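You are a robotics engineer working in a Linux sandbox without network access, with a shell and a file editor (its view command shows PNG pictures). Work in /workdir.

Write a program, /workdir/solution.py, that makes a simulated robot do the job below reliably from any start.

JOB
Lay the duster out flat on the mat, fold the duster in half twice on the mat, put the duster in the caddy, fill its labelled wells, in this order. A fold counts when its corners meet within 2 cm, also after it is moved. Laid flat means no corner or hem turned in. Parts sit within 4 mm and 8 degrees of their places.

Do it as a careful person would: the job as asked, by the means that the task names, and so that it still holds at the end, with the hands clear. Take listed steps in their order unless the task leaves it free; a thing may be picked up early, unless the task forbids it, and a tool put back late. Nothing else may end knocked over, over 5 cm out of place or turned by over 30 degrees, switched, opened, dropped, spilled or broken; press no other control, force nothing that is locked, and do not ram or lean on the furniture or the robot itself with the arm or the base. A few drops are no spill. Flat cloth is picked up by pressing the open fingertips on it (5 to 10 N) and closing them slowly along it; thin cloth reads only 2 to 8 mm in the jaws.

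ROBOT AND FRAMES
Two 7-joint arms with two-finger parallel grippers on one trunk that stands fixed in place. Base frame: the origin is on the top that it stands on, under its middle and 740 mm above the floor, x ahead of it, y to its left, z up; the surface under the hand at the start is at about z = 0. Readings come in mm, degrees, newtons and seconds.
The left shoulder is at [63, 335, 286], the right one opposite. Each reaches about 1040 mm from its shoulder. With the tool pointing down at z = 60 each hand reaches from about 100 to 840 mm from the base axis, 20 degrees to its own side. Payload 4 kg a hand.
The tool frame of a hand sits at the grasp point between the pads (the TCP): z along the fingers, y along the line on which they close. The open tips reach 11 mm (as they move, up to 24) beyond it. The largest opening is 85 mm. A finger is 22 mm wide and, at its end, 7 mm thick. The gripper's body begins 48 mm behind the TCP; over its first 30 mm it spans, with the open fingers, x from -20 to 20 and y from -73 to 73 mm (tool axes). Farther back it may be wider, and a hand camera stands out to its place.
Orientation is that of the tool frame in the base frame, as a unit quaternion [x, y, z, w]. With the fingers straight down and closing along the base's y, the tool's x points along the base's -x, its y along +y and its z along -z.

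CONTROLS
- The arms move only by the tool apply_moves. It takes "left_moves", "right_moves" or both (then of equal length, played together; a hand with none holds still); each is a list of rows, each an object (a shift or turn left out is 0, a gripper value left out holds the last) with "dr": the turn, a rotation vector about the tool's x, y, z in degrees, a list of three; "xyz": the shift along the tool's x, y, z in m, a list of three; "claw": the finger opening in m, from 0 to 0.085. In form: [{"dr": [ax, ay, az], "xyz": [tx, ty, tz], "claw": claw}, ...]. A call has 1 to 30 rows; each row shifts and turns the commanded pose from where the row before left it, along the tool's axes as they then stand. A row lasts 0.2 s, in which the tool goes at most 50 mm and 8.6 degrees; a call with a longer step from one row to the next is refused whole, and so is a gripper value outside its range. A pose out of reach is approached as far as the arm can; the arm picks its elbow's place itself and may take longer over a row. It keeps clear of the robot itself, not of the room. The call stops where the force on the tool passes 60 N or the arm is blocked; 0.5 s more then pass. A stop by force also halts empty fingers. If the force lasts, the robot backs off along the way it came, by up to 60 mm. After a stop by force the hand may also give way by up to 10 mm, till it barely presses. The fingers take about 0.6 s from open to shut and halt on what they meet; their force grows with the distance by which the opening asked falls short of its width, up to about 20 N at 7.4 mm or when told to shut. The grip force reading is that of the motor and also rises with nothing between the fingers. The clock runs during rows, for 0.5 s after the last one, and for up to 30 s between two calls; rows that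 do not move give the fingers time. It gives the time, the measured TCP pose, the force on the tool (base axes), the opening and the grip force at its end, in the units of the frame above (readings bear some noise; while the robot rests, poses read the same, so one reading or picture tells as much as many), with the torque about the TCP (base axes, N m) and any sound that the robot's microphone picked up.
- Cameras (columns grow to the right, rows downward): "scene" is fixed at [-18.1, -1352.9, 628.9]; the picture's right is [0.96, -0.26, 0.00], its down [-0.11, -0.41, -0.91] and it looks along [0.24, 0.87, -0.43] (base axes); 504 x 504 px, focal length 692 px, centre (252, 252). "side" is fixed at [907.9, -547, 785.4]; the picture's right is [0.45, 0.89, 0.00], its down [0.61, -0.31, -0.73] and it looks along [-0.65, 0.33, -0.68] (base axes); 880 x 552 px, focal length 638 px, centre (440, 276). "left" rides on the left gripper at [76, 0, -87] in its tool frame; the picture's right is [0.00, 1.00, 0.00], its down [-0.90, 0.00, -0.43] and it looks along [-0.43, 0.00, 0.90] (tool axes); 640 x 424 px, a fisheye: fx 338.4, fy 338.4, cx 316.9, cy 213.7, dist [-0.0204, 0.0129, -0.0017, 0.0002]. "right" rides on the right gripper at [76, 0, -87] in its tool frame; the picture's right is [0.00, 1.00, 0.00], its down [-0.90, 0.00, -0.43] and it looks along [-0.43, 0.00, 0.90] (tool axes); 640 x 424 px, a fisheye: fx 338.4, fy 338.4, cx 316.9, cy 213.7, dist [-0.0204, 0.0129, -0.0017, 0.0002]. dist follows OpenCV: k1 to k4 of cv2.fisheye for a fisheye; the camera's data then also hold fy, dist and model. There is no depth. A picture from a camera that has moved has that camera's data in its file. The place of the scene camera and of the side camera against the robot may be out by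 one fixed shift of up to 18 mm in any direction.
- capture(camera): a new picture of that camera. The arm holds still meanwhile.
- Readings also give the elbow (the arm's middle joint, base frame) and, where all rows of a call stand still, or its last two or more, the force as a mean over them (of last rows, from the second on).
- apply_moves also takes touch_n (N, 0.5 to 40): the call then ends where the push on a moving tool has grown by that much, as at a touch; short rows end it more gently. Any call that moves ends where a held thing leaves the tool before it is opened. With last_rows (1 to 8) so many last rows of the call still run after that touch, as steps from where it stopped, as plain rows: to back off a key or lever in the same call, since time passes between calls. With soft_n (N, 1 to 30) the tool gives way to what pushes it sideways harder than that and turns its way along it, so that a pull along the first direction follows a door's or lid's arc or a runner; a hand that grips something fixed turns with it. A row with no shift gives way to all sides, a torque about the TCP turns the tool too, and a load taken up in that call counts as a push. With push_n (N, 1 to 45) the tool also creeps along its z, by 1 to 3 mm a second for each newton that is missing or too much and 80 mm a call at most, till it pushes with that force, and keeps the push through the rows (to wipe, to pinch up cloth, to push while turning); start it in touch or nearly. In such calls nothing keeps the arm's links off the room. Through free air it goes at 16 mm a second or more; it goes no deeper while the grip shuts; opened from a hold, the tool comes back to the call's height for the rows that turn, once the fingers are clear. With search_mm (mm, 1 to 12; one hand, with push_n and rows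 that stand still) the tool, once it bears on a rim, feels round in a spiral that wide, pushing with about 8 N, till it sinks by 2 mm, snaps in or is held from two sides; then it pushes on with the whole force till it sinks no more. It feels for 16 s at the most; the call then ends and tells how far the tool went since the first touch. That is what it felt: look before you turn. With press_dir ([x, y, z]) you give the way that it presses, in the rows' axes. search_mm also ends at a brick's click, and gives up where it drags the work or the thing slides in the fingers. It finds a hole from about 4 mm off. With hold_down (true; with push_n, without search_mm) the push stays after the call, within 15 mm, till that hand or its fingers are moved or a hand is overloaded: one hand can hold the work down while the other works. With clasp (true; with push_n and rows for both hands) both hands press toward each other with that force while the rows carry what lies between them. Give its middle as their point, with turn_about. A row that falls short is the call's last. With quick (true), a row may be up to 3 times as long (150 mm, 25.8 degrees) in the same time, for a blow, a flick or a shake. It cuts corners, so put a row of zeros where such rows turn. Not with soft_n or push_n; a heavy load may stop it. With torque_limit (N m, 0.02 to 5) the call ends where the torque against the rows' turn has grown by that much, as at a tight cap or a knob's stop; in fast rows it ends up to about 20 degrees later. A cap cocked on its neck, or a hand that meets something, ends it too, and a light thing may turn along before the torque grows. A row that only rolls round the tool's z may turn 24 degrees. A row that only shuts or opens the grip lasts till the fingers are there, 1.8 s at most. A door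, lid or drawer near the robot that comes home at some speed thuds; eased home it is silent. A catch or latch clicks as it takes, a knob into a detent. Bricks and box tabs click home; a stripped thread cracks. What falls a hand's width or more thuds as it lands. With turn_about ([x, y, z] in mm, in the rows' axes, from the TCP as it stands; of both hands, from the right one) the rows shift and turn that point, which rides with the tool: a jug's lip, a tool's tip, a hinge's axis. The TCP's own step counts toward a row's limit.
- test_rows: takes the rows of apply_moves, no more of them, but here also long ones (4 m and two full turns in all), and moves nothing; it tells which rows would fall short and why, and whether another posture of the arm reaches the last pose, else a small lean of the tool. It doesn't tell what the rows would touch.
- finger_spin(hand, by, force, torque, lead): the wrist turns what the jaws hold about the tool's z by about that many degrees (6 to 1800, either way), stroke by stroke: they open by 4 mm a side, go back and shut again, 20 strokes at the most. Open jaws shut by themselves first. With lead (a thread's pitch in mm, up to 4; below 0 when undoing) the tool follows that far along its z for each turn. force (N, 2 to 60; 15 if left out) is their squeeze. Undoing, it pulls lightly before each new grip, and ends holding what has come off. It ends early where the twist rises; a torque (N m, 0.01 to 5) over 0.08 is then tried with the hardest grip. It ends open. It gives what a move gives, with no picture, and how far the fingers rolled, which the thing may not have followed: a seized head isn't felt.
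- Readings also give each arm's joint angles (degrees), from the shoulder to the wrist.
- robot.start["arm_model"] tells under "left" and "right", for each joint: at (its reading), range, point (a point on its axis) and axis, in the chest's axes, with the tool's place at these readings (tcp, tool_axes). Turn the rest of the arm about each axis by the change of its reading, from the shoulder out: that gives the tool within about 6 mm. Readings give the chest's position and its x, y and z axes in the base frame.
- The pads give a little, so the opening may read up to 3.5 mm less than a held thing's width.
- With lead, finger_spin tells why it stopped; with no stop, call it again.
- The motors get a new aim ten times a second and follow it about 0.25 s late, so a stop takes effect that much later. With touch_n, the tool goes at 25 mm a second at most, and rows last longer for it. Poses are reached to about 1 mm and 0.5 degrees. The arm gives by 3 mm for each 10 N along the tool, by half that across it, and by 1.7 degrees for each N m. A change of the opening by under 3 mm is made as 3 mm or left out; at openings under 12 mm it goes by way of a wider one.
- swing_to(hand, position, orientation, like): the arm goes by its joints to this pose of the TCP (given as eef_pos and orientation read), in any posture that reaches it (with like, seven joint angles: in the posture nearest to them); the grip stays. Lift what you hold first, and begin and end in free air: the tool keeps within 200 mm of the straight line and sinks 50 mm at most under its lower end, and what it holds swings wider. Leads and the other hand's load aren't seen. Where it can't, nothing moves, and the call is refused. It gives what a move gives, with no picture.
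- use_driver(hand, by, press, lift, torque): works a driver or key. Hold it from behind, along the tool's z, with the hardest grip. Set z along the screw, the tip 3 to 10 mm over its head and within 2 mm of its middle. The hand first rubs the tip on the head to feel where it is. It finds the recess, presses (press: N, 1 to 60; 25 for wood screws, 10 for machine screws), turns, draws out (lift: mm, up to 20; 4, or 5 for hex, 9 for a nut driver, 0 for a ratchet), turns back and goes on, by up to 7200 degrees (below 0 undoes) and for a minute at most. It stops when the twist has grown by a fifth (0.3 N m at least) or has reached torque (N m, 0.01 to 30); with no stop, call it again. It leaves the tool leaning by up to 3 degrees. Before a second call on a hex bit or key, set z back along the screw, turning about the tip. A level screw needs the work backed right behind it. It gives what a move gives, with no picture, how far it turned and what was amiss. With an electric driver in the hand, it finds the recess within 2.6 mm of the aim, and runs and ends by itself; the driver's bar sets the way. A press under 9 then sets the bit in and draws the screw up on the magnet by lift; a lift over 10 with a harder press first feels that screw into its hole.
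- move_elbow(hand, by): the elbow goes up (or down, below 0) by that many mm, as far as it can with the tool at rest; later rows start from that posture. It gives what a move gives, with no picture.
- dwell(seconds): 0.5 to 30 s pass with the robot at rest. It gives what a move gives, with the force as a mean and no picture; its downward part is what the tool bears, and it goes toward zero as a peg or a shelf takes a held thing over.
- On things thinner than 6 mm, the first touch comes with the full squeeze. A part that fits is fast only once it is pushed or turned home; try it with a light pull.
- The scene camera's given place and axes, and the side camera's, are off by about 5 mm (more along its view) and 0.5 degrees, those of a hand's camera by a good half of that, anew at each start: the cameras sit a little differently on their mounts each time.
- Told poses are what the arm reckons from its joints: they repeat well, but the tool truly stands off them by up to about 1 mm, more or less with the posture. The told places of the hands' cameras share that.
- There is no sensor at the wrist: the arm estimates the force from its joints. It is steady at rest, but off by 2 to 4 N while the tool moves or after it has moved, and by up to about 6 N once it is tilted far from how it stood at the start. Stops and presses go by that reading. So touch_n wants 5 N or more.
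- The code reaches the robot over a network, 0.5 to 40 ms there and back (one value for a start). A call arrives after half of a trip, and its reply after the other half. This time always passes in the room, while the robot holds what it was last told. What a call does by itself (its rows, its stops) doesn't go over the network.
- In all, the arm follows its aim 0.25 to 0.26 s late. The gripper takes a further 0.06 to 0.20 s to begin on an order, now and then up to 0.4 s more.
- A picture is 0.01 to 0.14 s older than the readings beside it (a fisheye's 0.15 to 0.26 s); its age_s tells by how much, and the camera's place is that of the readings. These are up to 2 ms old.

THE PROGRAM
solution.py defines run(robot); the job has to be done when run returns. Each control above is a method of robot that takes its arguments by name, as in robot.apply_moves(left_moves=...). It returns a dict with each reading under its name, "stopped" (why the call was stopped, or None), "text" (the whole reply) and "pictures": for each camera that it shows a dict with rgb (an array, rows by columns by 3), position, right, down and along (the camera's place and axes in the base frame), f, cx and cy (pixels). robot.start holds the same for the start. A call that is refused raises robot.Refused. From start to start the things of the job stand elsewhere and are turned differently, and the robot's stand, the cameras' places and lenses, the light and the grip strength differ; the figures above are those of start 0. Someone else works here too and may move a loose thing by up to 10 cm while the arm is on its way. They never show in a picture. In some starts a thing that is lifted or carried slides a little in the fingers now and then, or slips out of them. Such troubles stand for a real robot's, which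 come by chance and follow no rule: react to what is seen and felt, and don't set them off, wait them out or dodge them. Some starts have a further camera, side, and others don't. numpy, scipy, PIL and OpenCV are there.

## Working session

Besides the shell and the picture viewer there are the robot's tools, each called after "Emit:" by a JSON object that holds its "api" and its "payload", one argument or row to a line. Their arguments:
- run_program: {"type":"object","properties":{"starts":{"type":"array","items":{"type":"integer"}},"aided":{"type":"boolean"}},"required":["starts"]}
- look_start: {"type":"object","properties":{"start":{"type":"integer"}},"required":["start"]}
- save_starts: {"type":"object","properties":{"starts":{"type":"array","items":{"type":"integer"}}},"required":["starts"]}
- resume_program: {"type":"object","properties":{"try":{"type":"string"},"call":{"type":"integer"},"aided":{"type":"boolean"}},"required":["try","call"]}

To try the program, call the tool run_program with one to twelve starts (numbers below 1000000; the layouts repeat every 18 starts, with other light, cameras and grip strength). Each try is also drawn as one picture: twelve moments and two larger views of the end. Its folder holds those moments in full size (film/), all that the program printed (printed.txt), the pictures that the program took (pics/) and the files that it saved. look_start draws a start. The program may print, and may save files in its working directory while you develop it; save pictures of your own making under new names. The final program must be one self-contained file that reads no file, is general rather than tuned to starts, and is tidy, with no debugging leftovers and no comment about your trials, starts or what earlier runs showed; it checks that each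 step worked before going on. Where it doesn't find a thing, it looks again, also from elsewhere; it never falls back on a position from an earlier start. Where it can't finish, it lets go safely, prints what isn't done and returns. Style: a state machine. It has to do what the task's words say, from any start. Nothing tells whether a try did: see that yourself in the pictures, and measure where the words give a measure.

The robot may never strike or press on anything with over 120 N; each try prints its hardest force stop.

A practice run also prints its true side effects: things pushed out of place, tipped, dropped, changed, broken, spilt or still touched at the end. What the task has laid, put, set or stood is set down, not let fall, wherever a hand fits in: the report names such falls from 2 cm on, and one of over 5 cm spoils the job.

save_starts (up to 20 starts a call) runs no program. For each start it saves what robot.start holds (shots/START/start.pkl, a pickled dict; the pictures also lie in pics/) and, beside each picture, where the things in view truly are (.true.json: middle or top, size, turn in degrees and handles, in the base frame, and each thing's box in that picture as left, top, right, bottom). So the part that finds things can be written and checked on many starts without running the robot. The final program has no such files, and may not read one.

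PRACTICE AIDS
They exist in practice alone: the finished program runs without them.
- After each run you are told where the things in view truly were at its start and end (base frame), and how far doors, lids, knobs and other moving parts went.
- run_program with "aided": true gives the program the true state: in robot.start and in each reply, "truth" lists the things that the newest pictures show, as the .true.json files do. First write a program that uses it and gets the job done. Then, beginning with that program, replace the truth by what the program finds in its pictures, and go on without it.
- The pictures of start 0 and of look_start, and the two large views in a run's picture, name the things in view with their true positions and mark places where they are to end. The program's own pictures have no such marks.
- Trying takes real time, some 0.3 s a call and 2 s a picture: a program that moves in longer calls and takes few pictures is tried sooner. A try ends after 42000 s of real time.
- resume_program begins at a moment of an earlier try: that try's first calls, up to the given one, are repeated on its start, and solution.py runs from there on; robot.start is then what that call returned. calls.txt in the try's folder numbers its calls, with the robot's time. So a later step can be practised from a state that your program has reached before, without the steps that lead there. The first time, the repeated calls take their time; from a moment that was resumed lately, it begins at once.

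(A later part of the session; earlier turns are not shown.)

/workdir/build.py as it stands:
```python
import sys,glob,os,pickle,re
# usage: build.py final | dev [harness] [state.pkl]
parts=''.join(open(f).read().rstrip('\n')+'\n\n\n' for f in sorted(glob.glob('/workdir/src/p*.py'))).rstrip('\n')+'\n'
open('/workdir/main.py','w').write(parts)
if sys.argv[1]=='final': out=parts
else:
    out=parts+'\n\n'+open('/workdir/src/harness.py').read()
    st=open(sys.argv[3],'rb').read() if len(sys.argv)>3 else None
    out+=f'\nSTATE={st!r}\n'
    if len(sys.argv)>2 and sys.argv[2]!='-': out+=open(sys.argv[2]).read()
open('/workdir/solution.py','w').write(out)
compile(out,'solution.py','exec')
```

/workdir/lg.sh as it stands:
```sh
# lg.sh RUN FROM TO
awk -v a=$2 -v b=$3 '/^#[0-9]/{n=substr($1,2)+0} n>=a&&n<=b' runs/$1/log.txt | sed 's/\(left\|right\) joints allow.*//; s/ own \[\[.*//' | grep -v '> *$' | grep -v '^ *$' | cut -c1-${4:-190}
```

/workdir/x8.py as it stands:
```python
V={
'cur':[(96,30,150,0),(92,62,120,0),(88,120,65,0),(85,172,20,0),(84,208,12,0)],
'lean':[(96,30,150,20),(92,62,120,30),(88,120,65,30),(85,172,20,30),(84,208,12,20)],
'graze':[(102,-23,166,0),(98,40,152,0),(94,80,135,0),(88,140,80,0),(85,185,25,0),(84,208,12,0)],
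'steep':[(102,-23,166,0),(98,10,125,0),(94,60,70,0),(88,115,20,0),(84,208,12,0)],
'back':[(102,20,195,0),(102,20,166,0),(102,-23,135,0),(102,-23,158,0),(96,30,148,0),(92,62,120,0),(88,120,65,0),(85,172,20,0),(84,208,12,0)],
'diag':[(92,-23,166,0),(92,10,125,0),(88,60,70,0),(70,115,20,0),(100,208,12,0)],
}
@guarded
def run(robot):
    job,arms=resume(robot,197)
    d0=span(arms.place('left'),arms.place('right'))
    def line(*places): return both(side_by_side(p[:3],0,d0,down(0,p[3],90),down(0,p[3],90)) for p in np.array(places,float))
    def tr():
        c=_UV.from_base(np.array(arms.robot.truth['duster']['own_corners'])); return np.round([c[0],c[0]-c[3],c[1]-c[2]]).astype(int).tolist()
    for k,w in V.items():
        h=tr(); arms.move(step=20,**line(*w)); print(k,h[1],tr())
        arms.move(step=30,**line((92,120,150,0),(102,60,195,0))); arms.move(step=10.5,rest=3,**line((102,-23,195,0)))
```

```bash
cd /workdir && cat src/p6_states.py
```

```text
# ---------------------------------------------------------------- the job

FLAT_MIDDLE = (83.0, 46.0)                     # where the flat duster clears the robot's feet
SPINE = np.array([[271.0, 224], [-93, 223]])   # where the ends of the first fold lie within reach
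HANG = 216.0                                   # the v at which the strip's end is held up
STROKES = down(5, 16, 85), down(45, 28, 35), down(0), down(0, 5)      # how the hands reach its corners
NEAREST = {"right": [-90, -128, 0], "left": [-150, 100, 0]}           # the least u and v of a stroke
READY = {"right": ([135, 20, 150], down(45, 15, 85), 0), "left": ([0, 250, 170], down(0), 0)}
STEPS = "spread", "lay_anew", "smooth", "fold_once", "align", "put_in", "fill"      # for each stage
NO_CLOTH = 0.7                                 # jaws that are shut farther than this are empty
PLEAT = 1.75, 3.5                              # between these openings the jaws hold one even pleat
TWO_LAYERS = 2.8                               # the least opening of jaws that hold both layers of the strip
TWO_FACES = 2.1                                # the same, where they hold them flat
OVERHANG = 18.0                                # how far the duster in the tray may seem to reach over its walls
HANDS_APART = 280.0                            # the distance at which the hands can turn freely
MOST_VISITS = {"choose": 200, "recover": 50, "park": 40, "fill": 30}      # for other states: 8


class Job(Porter):
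    """The state machine.  Each state does one step, checks it and names the next state."""

    def run(self, state="survey"):
        visits = collections.Counter()
        while state != "done" and visits[state] < MOST_VISITS.get(state, 8):
            visits[state] += 1
            try:
                state = getattr(self, state)()
            except Trouble as trouble:
                print(f"{state}: {trouble}")
                state = "recover"
        self.finish(state == "done")

    def survey(self):
        """Find the caddy, the mat and the items."""
        self.arms.frame = Frame()
        pictures = self.first_look()
        pictures.append(self.find_frame(pictures[-1]))
        self.arms.raise_elbow("left", 20)
        self.find_items([self.view(pictures[2]), self.view(pictures[-1])])
        return "choose"

    def choose(self):
        """Name the step that is due."""
        if self.to_park():
            return "park"
        return "check" if len(self.filled) == len(ITEMS) else STEPS[self.stage]

    def recover(self):
        """Put down what the hands hold, and look where everything is."""
        self.clear_hands()
        if self.caddy is None:
            return "survey"
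        views = [self.view_from(by_camera([420, 150, 360], down(-60, 5)), left=LEFT_ASIDE),
                 self.view_from(self.overhead([220, 60], 470))]
        self.check_caddy(views[1])
        self.find_items(views)
        if self.stage != STOWED:
            self.find_stage()
        return "choose"

    def check(self):
        """See that the duster lies in the tray and each item stands in its well."""
        views = [self.view_from(self.overhead(self.caddy.place(ahead, 60), 330)) for ahead in (-80, 40)]
        for name, item in ITEMS.items():
            parts = [dataclasses.replace(item, bands=((paint, max(start, Caddy.TOP), end, *rest),))
                     for paint, start, end, *rest in item.bands if end > Caddy.TOP + 10]
            score = max(find_standing(views, part, self.caddy.well(name), 8, lambda feet: Caddy.FLOOR)[2] for part in parts)
            if score < 0.15 and name in trace_wells(views[0], self.caddy):
                self.filled.remove(name)
                raise Trouble(f"the {name} is not seen in its well")
        return "done"

    def finish(self, done):
        """Take the hands clear, and say what is left undone."""
        try:
            self.clear_hands()
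        except Trouble as trouble:
            print(f"the hands may not be clear: {trouble}")
        steps = {FLAT: "lay the duster flat", HALVED: "fold it once", QUARTERED: "fold it again",
                 STOWED: "put it in the caddy"}
        left = [step for stage, step in steps.items() if self.stage < stage]
        left += [f"put the {name} in its well" for name in Caddy.WELLS if name not in self.filled]
        print("The job is done." if done else "Not done: " + ", ".join(left or ["the last check"]) + ".")

    def put_down(self):
        """Lower what the hands hold till it rests on something."""
        arms = self.arms
        gripping = [hand for hand in HANDS if arms.gap(hand) > NO_CLOTH and arms.now[hand + "_grip_force"] > 8]
        if "right" in gripping and arms.gap("right") > 18:
            arms.go(right=(at(arms.place("right"), 20), None), step=3, touch_n=6)
        elif gripping and self.stage < QUARTERED and max(arms.place(hand)[2] for hand in gripping) > 140:
            lowered = {"left": ([-20, 260, 40], down(0)), "right": ([0, 60, 40], down(0))}
            if "left" not in gripping:
                arms.go(left=LEFT_ASIDE, slack=60)
            elif "right" not in gripping:
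                arms.go(right=([330, -40, 300], down(0)), slack=60)
            arms.go(**{hand: lowered[hand] for hand in gripping}, step=25, slack=60)

    def clear_hands(self):
        """Set down an item or lay down the duster, open the hands and raise them."""
        arms = self.arms
        for _ in range(3):
            try:
                self.put_down()
                break
            except Trouble:
                for hand in HANDS:
                    arms.raise_elbow(hand)
        arms.jaws(**{hand: min(85, arms.gap(hand) + 22) for hand in HANDS})
        with contextlib.suppress(Trouble):
            arms.go(**{hand: (at(arms.place(hand), max(HOVER + 30, arms.place(hand)[2])), None) for hand in HANDS},
                    step=30, slack=60)
        if min(arms.place(hand)[2] for hand in HANDS) < HOVER - 30:
            raise Trouble("the hands could not be raised")
        apart = at(arms.place("left") - arms.place("right"), 0)
        if np.linalg.norm(apart) < HANDS_APART - 10:
            arms.shift(left=unit(apart) * HANDS_APART - apart, slack=60)
        arms.raise_elbow("right", 70)

    # ---- the items

    def to_park(self):
        """The items that have to be stood somewhere else first."""
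        return [name for name, (foot, axis) in self.places.items() if name not in self.filled
                and (axis[2] < 0.7 or foot[2] > 8 or in_the_way(foot) and self.stage != STOWED)]

    def neighbours(self, name):
        """The loose items that stand right beside an item."""
        outside = item_points(ITEMS[name], *self.places[name])
        return [other for other, (foot, _) in self.places.items() if other not in (name, *self.filled)
                and min(span(point, foot) for point in outside) < ITEMS[other].width / 2 + 25]

    def park(self):
        """Stand one item that has fallen, or is in the way of the duster or of such an item, on a free place."""
        waiting = sorted(self.to_park(), key=lambda name: -self.places[name][0][1])
        choices = [(name, least) for names, least in ((waiting, 12), (waiting, 5), (self.neighbours(waiting[0]), 1),
                                                      (waiting, 1), (waiting, -4)) for name in names]
        grasps = ((name, least, self.grasp_pose(name, least)) for name, least in choices)
        name, least, grasp = next((choice for choice in grasps if choice[2]), (waiting[0], 0, None))
        if grasp is None or self.doubts > 2:
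            self.doubts = 0
            self.roll_clear(name)
            return "recover"
        if self.sight(name, grasp):
            self.stand_down(name, self.take(name, self.grasp_pose(name, least) or grasp))
        return "choose"

    def fill(self):
        """Stand the next item in its well."""
        name = next(name for name in Caddy.WELLS if name not in self.filled)
        grasp = self.grasp_pose(name, 3, for_well=True)
        for_well = grasp is not None
        grasp = grasp or self.grasp_pose(name, 1) or self.grasp_pose(name, -4)
        if grasp is None:
            raise Trouble(f"the {name} cannot be reached")
        if self.sight(name, grasp):
            hold = self.take(name, self.grasp_pose(name, 1, for_well) or grasp)
            if not for_well:
                self.stand_down(name, hold)
            elif self.insert(name, hold):
                self.filled.append(name)
        return "choose"

    # ---- looking at the duster

    def holding(self, *hands):
        for hand in hands:
            if self.arms.gap(hand) < NO_CLOTH:
                raise Trouble(f"the {hand} hand has no cloth")

    def see_cloth(self, middle, height, reach=300):
        """Take the left hand aside and look down on the duster."""
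        view = self.view_from(self.overhead(middle, height), left=LEFT_ASIDE)
        for hand in HANDS:
            self.arms.raise_elbow(hand, 20)
        self.shape = find_cloth(view, at(middle, 0), reach, MAT_TOP + 3)
        if self.shape is None:
            raise Trouble("the duster was not found")

    def overhang(self):
        """How far the duster, as last seen, reaches over the tray's walls."""
        return np.abs(self.caddy.local(self.shape.outline)[:, :2]).max() - Caddy.TRAY

    def find_stage(self):
        """Look for the duster on the whole bench and tell from its shape how far it has got."""
        self.see_cloth([280, 30], 500, 480)
        if self.stage == HEAPED and self.overhang() < 60:
            return
        self.see_cloth(np.clip(self.shape.middle[:2], [90, -60], [520, 135]), 480 if self.stage < HALVED else 360, 380)
        if self.stage >= HALVED and self.shape.measures(*QUARTER):
            self.stage = STOWED if self.overhang() < OVERHANG else QUARTERED
        elif self.stage >= FLAT and self.shape.measures(*ROUGH_HALF):
            self.stage = HALVED
        else:
            self.stage = OPEN if self.shape.lies_open() else RUMPLED

    def tray_corners(self):
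        """Look into the tray; give the duster's two corners on the mat's side in the tray's frame."""
        for _ in range(2):
            view = self.view_from(by_camera(self.caddy.place(-20, 30, 300), down(self.caddy.heading + 15, -12)))
            if self.check_caddy(view):
                break
        caddy = self.caddy
        tips = [cloth_tip(view, caddy.place(-85, side * 85), 62, 8, caddy.heading + side * 135) for side in (1, -1)]
        if any(tip is None for tip in tips):
            raise Trouble("the duster's corners were not found")
        return [caddy.local(tip) for tip in tips]

    # ---- laying it flat

    def tray_grips(self):
        """For each hand, a corner of the duster in the tray, the place to pinch it at, the rotation and the opening."""
        left, right = self.tray_corners()
        caddy = self.caddy
        place = caddy.place(max(right[0] + 18, -92), max(right[1] + 22, -85), 8)
        grips = {"right": (right, place, down(caddy.heading + 20, 10, caddy.heading), 24)}
        for lean in range(14, 36, 4):
            rot = down(caddy.heading, -lean)
            off_wall = 2 + 11 / math.cos(math.radians(lean)) + 22 * math.tan(math.radians(lean))
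            place = caddy.place(max(left[0] + 12, off_wall - Caddy.TRAY), min(left[1] - 26, 78), 8)
            if self.arms.reaches("left", (at(place, 100), rot)):
                break
        return {**grips, "left": (left, place, rot, 38)}

    def take_corners(self):
        """Pinch and raise two neighbouring corners of the duster in the tray; give the length of hem between the hands."""
        arms, grips = self.arms, self.tray_grips()
        arms.raise_elbow("right", 20)
        empty, insets = list(grips), {}
        for deeper in (0, 6, 12, 3):
            for hand in empty:
                corner, place, rot, opening = grips[hand]
                place = place + along(self.caddy.heading) * deeper
                way = [(*by_tips(place + UP * 60, rot, opening), opening), by_tips(place, rot, opening)]
                if span(arms.place(hand), place) > 100 and hand == "left":
                    way.insert(0, (place + [-110, 50, 200], rot, opening))
                arms.move(**{hand: way})
                arms.pinch([hand], opening, 7)
                insets[hand] = abs(self.caddy.local(place)[1] - corner[1])
            with contextlib.suppress(Trouble):
                arms.shift(left=UP * 75, right=UP * 75, step=25, rest=2)
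            empty = [hand for hand in grips if arms.gap(hand) < NO_CLOTH]
            if not empty:
                return CLOTH - 28 - sum(insets.values())
            arms.go(**{hand: by_tips(place + UP * (60 if hand in empty else 4), rot)
                       for hand, (_, place, rot, _) in grips.items()}, step=25)
        raise Trouble("the duster's corners could not be pinched")

    def spread(self):
        """Lift the duster out of the tray by two neighbouring corners and lay it out."""
        arms, reach = self.arms, self.take_corners()
        level = (arms.place("left") + arms.place("right"))[1] / 2
        arms.move(step=30, rest=5, **both([
            side_by_side([370, 0.7 * level + 15, 206], -90, 220, down(0, -22), down(20, 10, 0)),
            side_by_side([345, 0.3 * level + 50, 336], -90, reach - 25, down(0, -26), down(22)),
            side_by_side([330, 75, 396], -90, reach - 4, *HANGING)]))
        return self.lay_out(reach)

    def pinch_pleats(self, poses, opening, push):
        """Pinch a pleat with each of the hands at its pose, and ease off."""
        arms = self.arms
        arms.jaws(**dict.fromkeys(poses, opening))
        arms.go(**poses)
        offset = max(arms.force(hand)[2] for hand in poses)
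        arms.pinch(poses, opening, push + min(max(offset - 1, 0), 3))
        arms.shift(**dict.fromkeys(poses, UP * 3), rest=3)

    def pinch_top_layer(self, hand, pose):
        """Pinch from a wider or a narrower opening till the jaws hold one layer, as far as that can be done."""
        opening = 33
        for _ in range(5):
            self.pinch_pleats({hand: pose}, opening, 5.5)
            if PLEAT[0] < self.arms.gap(hand) <= TWO_LAYERS:
                return
            opening += 3 if self.arms.gap(hand) < TWO_LAYERS else -4

    def lay_anew(self):
        """Take a duster that lies badly by the ends of one hem and lay it out again."""
        arms = self.arms
        ends = self.shape.neighbours()
        if ends is None:
            raise Trouble("no corners of the duster were found")
        poses = {}
        for (hand, end), rot in itertools.product(zip(("right", "left"), ends), STROKES[:3]):
            pose = by_tips(at(end, 7), rot, 36)
            clear = self.caddy.distance(end) > 35 and span(end, arms.trunk()) > 105
            if clear and arms.reaches(hand, pose) and self.room_at(pose, None, 36) > -26:
                poses[hand] = pose
        if not poses:
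            raise Trouble("the duster's corners cannot be reached")
        arms.move(**{hand: [(at(place, 190), rot, 36 * (len(poses) - 1)), (place, rot)]
                     for hand, (place, rot) in poses.items()})
        if len(poses) == 1:
            hand, = poses
            way = at({"left": [-40, 325], "right": [60, 100]}[hand] - poses[hand][0][:2], 0)
            arms.drag(**{hand: unit(way) * min(130, np.linalg.norm(way))})
            arms.shift(**{hand: UP * 130})
            self.see_cloth([110, 100], 500, 380)
            return "lay_anew"
        for hand, pose in poses.items():
            self.pinch_top_layer(hand, pose)
        arms.shift(left=UP * 60, right=UP * 60, step=25, rest=2)
        self.holding(*HANDS)
        width = min(max(span(*ends) - 8, 200), CLOTH - 54)
        arms.move(step=30, **both([side_by_side([120, 110, 190], -90, width, down(-15, 10, 180), down(20, 10, 100)),
                                   side_by_side([330, 75, 396], -90, width - 20, *HANGING)]))
        arms.swing("left", arms.pose("left"), 10)
        arms.move(touch_n=8, rest=4, **both([side_by_side([330, 75, 396], -90, CLOTH - 52, *HANGING)]))
        return self.lay_out(span(*map(arms.tips, HANDS)))

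    def lay_out(self, reach):
        """Lower the hanging duster onto its hem and draw it down over the mat."""
        arms = self.arms
        self.holding(*HANDS)
        arms.move(step=25, **both([
            side_by_side([330, 75, 346], -90, reach - 4, down(-10, 26, 175), down(25, 5, 90)),
            side_by_side([305, 74, 328], -90, reach - 2, down(-10, 24, 175), down(26, 8, 95)),
            side_by_side([250, 72, 304], -90, reach, down(-10, 22, 175), down(28, 12, 100)),
            side_by_side([95, 65, 146], -90, reach + 3, down(-15, 10, 180), down(35, 25, 100))]))
        arms.move(step=20, **both([side_by_side([-62, 50, 12], -90, reach, down(-20, 5, 90), down(30, 15, 85))]))
        arms.jaws(left=35, right=35)
        arms.shift(left=[10, 10, 120], right=[10, -5, 120])
        self.see_cloth([90, 45], 480)
        if not self.shape.lies_open():
            raise Trouble("the duster does not lie open")
        self.stage = OPEN
        return "choose"

    def smooth(self):
        """Draw opposite corners to their places with the fingertips, till the duster lies flat and square."""
        sides, rolled = [], []
        for _ in range(20):
            shape = self.shape
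            shifts = at(FLAT_MIDDLE, shape.corners[0, 2]) + OUTWARD * (CLOTH / 2 - 2) - shape.corners
            misses = np.linalg.norm(shifts, axis=1)
            if shape.measures(CLOTH - 4, CLOTH - 4, 6) and misses.max() < 13:
                self.stage = FLAT
                return "choose"
            if not shape.lies_open():
                break
            sides.append(shape.sides)
            longest = np.max(sides[-3:], axis=0)
            blunt = max((longest.argmin(), (longest.argmin() + 1) % 4),
                        key=lambda end: (-rolled.count(end), max(shape.bluntness[end], 20), OUTWARD[end] @ [2, 1, 0]))
            if len(sides) >= (5 if rolled or shape.bluntness[blunt] < 22 else 3) and longest.min() < CLOTH - 20:
                self.stroke({blunt: ([55, 55, 0], -OUTWARD[blunt] * 70)})
                sides, rolled = [], [*rolled, blunt]
            else:
                pair = (0, 2) if misses[::2].max() > misses[1::2].max() else (1, 3)
                self.stroke({i: ([24, 15, 0], shifts[i] * min(1, 60 / misses[i])) for i in pair})
            self.see_cloth([90, 45], 480)
        print("smooth: the duster does not lie flat")
        self.stage = RUMPLED
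        return "choose"

    def stroke(self, strokes):
        """Draw the duster along by some corners, each given with how far inside it to press, and the shift.

        Drawn outward, a corner pulls the cloth flat; drawn inward, it rolls out what is turned under.
        """
        arms, ways, shifts = self.arms, {}, {}
        for i, (inside, shift) in strokes.items():
            hand = "right" if i < 2 or i + 1 in strokes else "left"
            place = np.maximum(self.shape.corners[i] - OUTWARD[i] * inside, NEAREST[hand])
            pose = by_tips(at(place, 4.5), STROKES[i])
            ways[hand], shifts[hand] = [READY[hand], (pose[0] + UP * 70, pose[1]), pose], shift
        arms.move(**ways)
        arms.drag(**shifts)
        arms.move(**{hand: [(arms.place(hand) + UP * 80, None), READY[hand]] for hand in ways})

    # ---- folding it and putting it away

    def skew(self):
        """How far the two corners beside the left hand lie to one side, as its camera shows them."""
        view = View(self.arms.robot.capture(camera="left")["pictures"]["left"], self.arms.frame, white=self.white)
        tips = [cloth_tip(view, self.arms.tips("left") + [-28, side * 150, 0], 70, 4, side * 115) for side in (-1, 1)]
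        return math.nan if any(tip is None for tip in tips) else (tips[0] @ [-1, 1, 0] + tips[1] @ [1, 1, 0]) / 2

    def fold_once(self):
        """Lift the duster by the ends of its middle line and lay the two halves down together."""
        arms, corners = self.arms, self.shape.corners
        ends = (corners[0] + corners[3]) / 2, (corners[1] + corners[2]) / 2
        heading, distance = heading_of(ends[1] - ends[0]), span(*ends) - 56
        middle, rot = sum(ends) / 2 + [0, self.aim, 0], down(heading)
        places = [middle + along(heading) * side * distance / 2 for side in (-1, 1)]

        def line(*places):
            return both(side_by_side(place, 0, distance - 2, down(0), down(0)) for place in np.array(places, float))

        def pleated():
            return all(PLEAT[0] < arms.gap(hand) < PLEAT[1] for hand in HANDS)

        def over_ends(height):
            return {hand: by_tips(at(place, height), rot, 36) for hand, place in zip(HANDS, places)}

        arms.go(right=(at(places[1], 170), rot, 36), left=(at(places[0] + [15, 60, 0], 190), rot, 36))
        arms.go(**over_ends(60), rest=1)
        skew = self.skew()
        self.pinch_pleats(over_ends(6), 36, 5.5)
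        if min(map(arms.gap, HANDS)) <= PLEAT[0]:
            self.pinch_pleats(over_ends(6), 36, 6.5)
        if not pleated():
            raise Trouble("the duster was not pinched evenly")
        arms.move(step=25, rest=1, **line((102, middle[1], 60)))
        skew = np.nan_to_num(self.skew() - skew)
        if not pleated() or not -8 < skew < 4.5:
            self.aim = np.clip(self.aim + skew / 3, -2.5, 2.5)
            arms.move(step=15, **line((middle[0], middle[1], 12)))
            raise Trouble("the duster does not rise evenly")
        arms.move(step=25, rest=4, **line((106, middle[1], 195)))
        arms.move(step=10.5, **line((102, middle[1] - 70, 195)))
        self.holding(*HANDS)
        arms.move(step=20, **line((96, 30, 150), (92, 62, 120), (88, 120, 65), (85, 172, 20), (84, 208, 12)))
        arms.jaws(left=36, right=36)
        arms.shift(left=UP * 90, right=UP * 90)
        self.see_cloth([90, 135], 330)
        if not self.shape.measures(*ROUGH_HALF):
            raise Trouble("the first fold is not even")
        self.stage = HALVED
        return "choose"

    def align(self):
        """Where the strip has shifted or is wrinkled, draw the ends of its fold to their places."""
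        for _ in range(5):
            misses = SPINE - self.shape.corners[2:, :2]
            shifts = np.c_[np.clip(misses, [-110, 0], [110, 60]), [0, 0]]
            if not self.shape.measures(*ROUGH_HALF) or self.shape.hems_differ():
                break
            if self.shape.measures(*HALF) and np.abs(shifts).max() < 22:
                return "fold_twice"
            self.stroke({2: ([25, 12, 0], shifts[0]), 3: ([25, 12, 0], shifts[1])})
            self.see_cloth([110, 135], 360)
        print("align: the first fold is not even")
        self.stage = RUMPLED
        return "choose"

    def lift_spine(self):
        """Pinch the strip's near end at its fold with the left hand, and raise it."""
        arms, corners = self.arms, self.shape.corners
        outward = heading_of(corners[2] + corners[1] - corners[3] - corners[0])
        place = self.shape.end_at(corners[2, 1] - 13) - along(outward) * 21
        rot = tip_over(90, 3) * down(88 + outward, 8, outward)
        arms.move(left=[([90, 250, 220], down(60), 54), by_tips(place + UP * 100, rot, 54)],
                  right=[([300, 50, 180], down(120, 15, -15)), by_camera([place[0] + 75, HANG - 105, 200], down(150, 28, -15))])
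        for push in (6, 7.5, 9):
            arms.move(left=[by_tips(place + UP * height, rot, 54) for height in (40, 9)])
            arms.pinch(["left"], 54, push, inward=-along(outward))
            if arms.gap("left") > TWO_LAYERS:
                grip = at(arms.tips("left"), 0)
                arms.move(left=[by_tips(grip + [8, 2, 25], across(0, 8)), by_tips([grip[0] - 5, HANG, 92], across(-25, 10))],
                          step=15, rest=2)
                return
            arms.jaws(left=54)
        raise Trouble("the strip's end could not be pinched")

    def take_hems(self):
        """Take the corner that hangs from the left hand by its faces, so that it gets no crease."""
        arms = self.arms
        lookout, rot = arms.pose("right"), down(145, 55, -5)
        for deeper, behind in ((0, 7), (3, 12), (6, 3), (3, 19), (6, 12)):
            self.holding("left")
            tip = cloth_tip(self.view(), arms.tips("left") + [50, -85, 0], 70, 2, -5)
            if tip is not None:
                place = by_tips([tip[0] - 34 - deeper, 0.6 * tip[1] + 0.4 * (HANG - 95) + 21, 12], rot)[0]
                around = place + [0, behind, 2]
                before = around - rot.apply(UP) * 55
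                arms.move(right=[(before, rot, 46), (around, rot), (around, rot, 34), (place, rot)], step=15)
                arms.jaws(right=0)
                if arms.gap("right") > TWO_FACES:
                    return
                arms.move(right=[(None, None, 34), (before, rot), (*lookout, 85)], rest=2)
        arms.go(left=by_tips(at(arms.tips("left") + [10, 60, 0], 14), across(0, 8)), step=15)
        raise Trouble("the strip's hanging corner was not caught")

    def fold_twice(self):
        """Hold the strip's near end by both corners, draw it clear of the trunk and turn it over onto the far end."""
        arms = self.arms
        self.lift_spine()
        self.take_hems()
        corner, heading = np.array([10.0, 60.0, 0.0]), 0.0
        arms.move(**page_poses(corner - along(0) * 35, heading, 0, 1), step=15)
        for first, last in ((0, 4), (4, 6)):
            self.holding(*HANDS)
            arms.move(**page_poses(corner, heading, first, last), step=20, rest=1)
            view = self.view()
            seen = cloth_tip(view, corner, 55, 5, -135)
            corner = corner if seen is None else at(seen, 0)
            seen = None if first else cloth_tip(view, corner + [0, 175, 0], 50, 10, 135)
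            heading = heading if seen is None else np.clip(heading_of(seen - corner) - 87.5, -8, 8)
        arms.move(**page_poses(corner, heading, 6, 7), step=20)
        arms.jaws(right=20)
        place = arms.place("right")
        arms.move(right=[(place + [-40, -6, 16], None), (place + [-45, -30, 70], None)], step=15)
        arms.jaws(left=44)
        arms.shift(left=[-45, 0, -2], step=10)
        arms.go(left=(arms.place("left") + [0, 50, 120], None), right=(arms.place("right") + [70, 0, 50], across(0, 0)))
        self.lead = 45.0
        self.see_cloth([105, 135], 300)
        if not self.shape.measures(*QUARTER):
            raise Trouble("the second fold is not even")
        self.stage = QUARTERED
        return "choose"

    def put_in(self):
        """Take the folded duster by its closed corner, which ties all the layers, and draw it into the tray."""
        arms, shape = self.arms, self.shape
        self.check_caddy(self.view_from(self.overhead(self.caddy.place(-90, 130), 300)))
        caddy = self.caddy
        corner = shape.corners[np.argmax(shape.corners @ along(self.lead))]
        outward = heading_of(corner - shape.middle) - 45
        place = at(corner - along(outward) * 10 - along(outward + 90) * 20, 0 if caddy.distance(corner) > 0 else 4)
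        rot = down(outward + 90, 12, outward)
        arms.move(right=[(*by_tips(place + UP * 90, rot, 52), 52), by_tips(place + UP * 14, rot, 52)])
        arms.pinch(["right"], 52, inward=-along(outward))
        way = [(np.array([205.0, 195, 30]), -10), (np.array([255.0, 145, 40]), -30)]
        way += [(caddy.place(ahead, left, z), caddy.heading + turn) for ahead, left, z, turn in INTO_TRAY]
        onward = along(caddy.heading - 45)
        way = [step for step in way[:-1] if (step[0] - place) @ onward > 20] + way[-1:]
        for part in way[:2], way[2:-3], way[2:][-3:]:
            self.holding("right")
            if part:
                arms.move(right=[by_tips(tips, down(turn + 90, 18, turn)) for tips, turn in part], step=20)
                self.lead = 22 + part[-1][1] * 0.75 if arms.gap("right") > NO_CLOTH else self.lead - 15
        arms.jaws(right=25)
        arms.shift(right=along(caddy.heading - 90) * 15 + UP * 80)
        self.see_cloth(caddy.place(0, 30)[:2], 330, 250)
        if self.overhang() > OVERHANG or not self.shape.measures(*QUARTER):
            raise Trouble("the duster does not lie folded in the tray")
        self.stage = STOWED
        return "choose"


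def run(robot):
    Job(robot).run()
```

```bash
cd /workdir && cp -r src keep/src_177 && sed -i "/^'lean'/d" x8.py && python build.py dev x8.py runs/177_start110/state_186_fold_once.pkl
```

```text
(no output)
```

Emit:
{"api": "resume_program", "payload": {
  "try": "177_start110",
  "call": 197,
  "aided": true
}}

```text
start 110: the program ran to its end; ended at 438 s after 15 calls; force stops 0; side effects: duster is still touched; picture: runs/179_start110/film.png
truly, at the start (base frame, mm): duster middle [370.0, -532.0, 17.0], its own corners [[224.0, -544.0, 12.0], [368.0, -685.0, 5.0], [484.0, -574.0, 5.0], [354.0, -387.0, 5.0]], 35% lying open; mat top [110.0, -103.0, 2.0], turned 45.0 degrees; caddy top [368.0, -531.0, 4.0], turned 44.0 degrees; caddy middle [396.0, -504.0, 13.0], turned -46.0 degrees; tool oil dropper middle [241.0, -413.0, 54.0], turned 10.0 degrees; polish tin middle [388.0, -252.0, 23.0], turned 132.0 degrees; grease stick middle [215.0, -357.0, 40.0], turned 127.0 degrees; round brush middle [288.0, -325.0, 53.0], turned -67.0 degrees; spark plug socket middle [641.0, -623.0, 32.0], turned -66.0 degrees; deep twenty-four socket middle [585.0, -682.0, 33.0], turned -57.0 degrees; short thirty-two socket middle [524.0, -744.0, 19.0], turned 151.0 degrees; drive adaptor middle [705.0, -565.0, 20.0], turned -58.0 degrees
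truly, at the end (base frame, mm): duster middle [166.0, -192.0, 116.0], its own corners [[26.0, -69.0, 30.0], [280.0, -324.0, 34.0], [298.0, -313.0, 37.0], [63.0, -53.0, 37.0]], 9% lying open; mat top [110.0, -103.0, 2.0], turned 45.0 degrees; caddy top [368.0, -531.0, 4.0], turned 44.0 degrees; caddy middle [396.0, -504.0, 13.0], turned -46.0 degrees; tool oil dropper middle [646.0, -201.0, 54.0], turned 161.0 degrees; polish tin middle [714.0, -338.0, 23.0], turned 132.0 degrees; grease stick middle [595.0, -149.0, 40.0], turned -113.0 degrees; round brush middle [696.0, -252.0, 53.0], turned -67.0 degrees
cur [-28, -21, -1] [[-102, 48, 3], [-14, -40, 0], [-4, -11, 0]]
graze [-16, -47, -8] [[-103, 47, 3], [-11, -13, 0], [-7, -16, 1]]
steep [-15, -45, -7] [[-101, 49, 3], [-13, -20, 0], [-7, -13, 1]]
back [-13, -37, -8] [[-98, 47, 3], [-24, -7, 0], [-5, -9, 0]]
diag [-16, -40, -6] [[-86, 49, 3], [-15, -16, 0], [-6, -38, 0]]
```

```bash
cd /workdir && python build.py final && wc -l solution.py && python -c "import ast;ast.parse(open('solution.py').read())" && cat res.py && sh lg.sh 177_start108 0 2000 | grep -v '^#' | grep -v '^ ' | head -40
```

```text
1933 solution.py
import sys,re,glob,collections,numpy as np
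def rel(c,rot=0):
    a=np.radians(rot); R=np.array([[np.cos(a),-np.sin(a),0],[np.sin(a),np.cos(a),0],[0,0,1]]); return str(np.round((c[1:]-c[0])@R.T).astype(int).tolist()).replace(' ','')
for d in sorted(sum((glob.glob(f'runs/{a}_*') if '_' not in a else ['runs/'+a] for a in sys.argv[1:]),[]),key=lambda d:(d[:8],int(d.split('start')[1]))):
    out=[]; c=None; T=collections.Counter(); it={}; seen=set(); st=''
    for l in open(d+'/log.txt'):
        m=re.search(r'own (\[\[.*\]\]) D (\S+)',l)
        if m: c=np.array(eval(m[1])); D=m[2]
        if l.startswith('=='):
            w=l.split(); st=w[1]+'#'+(w[4] if len(w)>4 else '')
            if w[1]=='put_in' and 'p' not in seen: seen.add('p'); out.append(f'mat A{c[0,:2].tolist()} {rel(c)} {D}')
            if w[1]=='lay_anew': out.append(st)
            if w[1]=='end' and c is not None: out.append(f'end {rel(c,90)} {D}')
        if l.startswith('!!'):
            k=l[11:].strip().replace('a move was stopped: stopped in row','row')[:44]; T[k]+=1
            if T[k]==1: out.append(f'<{st} {k}>')
        m=re.search(r'true (tool oil|polish|grease|round).*\[([^\]]*)\] tilt (\d+)',l)
        if m: it[m[1]]=float(m[2].split()[2])
    ok=sum(abs(it.get(k,0)-z)<1.5 for k,z in (('tool oil',58),('polish',27),('grease',44),('round',57)))
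    print(d[5:],f'wells {ok}',' '.join(out))
== survey after call 0 rt=0 cpu=0
== park after call 11 rt=25 cpu=5
== park after call 24 rt=46 cpu=5
== park after call 27 rt=50 cpu=5
!! TROUBLE a move was stopped: stopped in row 17 (right hand): the held thing left the tool; the commanded pose is now the measured one
== recover after call 35 rt=61 cpu=6
== park after call 46 rt=82 cpu=9
== park after call 59 rt=106 cpu=10
== park after call 73 rt=130 cpu=11
== recover after call 77 rt=140 cpu=12
== park after call 87 rt=158 cpu=15
== park after call 89 rt=161 cpu=15
== park after call 91 rt=165 cpu=15
== park after call 93 rt=170 cpu=15
== recover after call 97 rt=181 cpu=15
== park after call 113 rt=209 cpu=20
== park after call 115 rt=212 cpu=20
== park after call 117 rt=215 cpu=20
== park after call 119 rt=218 cpu=20
== recover after call 123 rt=230 cpu=20
== park after call 134 rt=250 cpu=23
== park after call 136 rt=253 cpu=23
== park after call 138 rt=257 cpu=24
== park after call 140 rt=262 cpu=24
== recover after call 144 rt=272 cpu=24
== park after call 160 rt=299 cpu=27
== spread after call 175 rt=319 cpu=28
== smooth after call 194 rt=554 cpu=28
== fold_once after call 214 rt=639 cpu=29
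== align after call 232 rt=752 cpu=29
== fold_twice after call 232 rt=752 cpu=29
== put_in after call 252 rt=900 cpu=29
== fill after call 264 rt=981 cpu=29
== end rt=982
```

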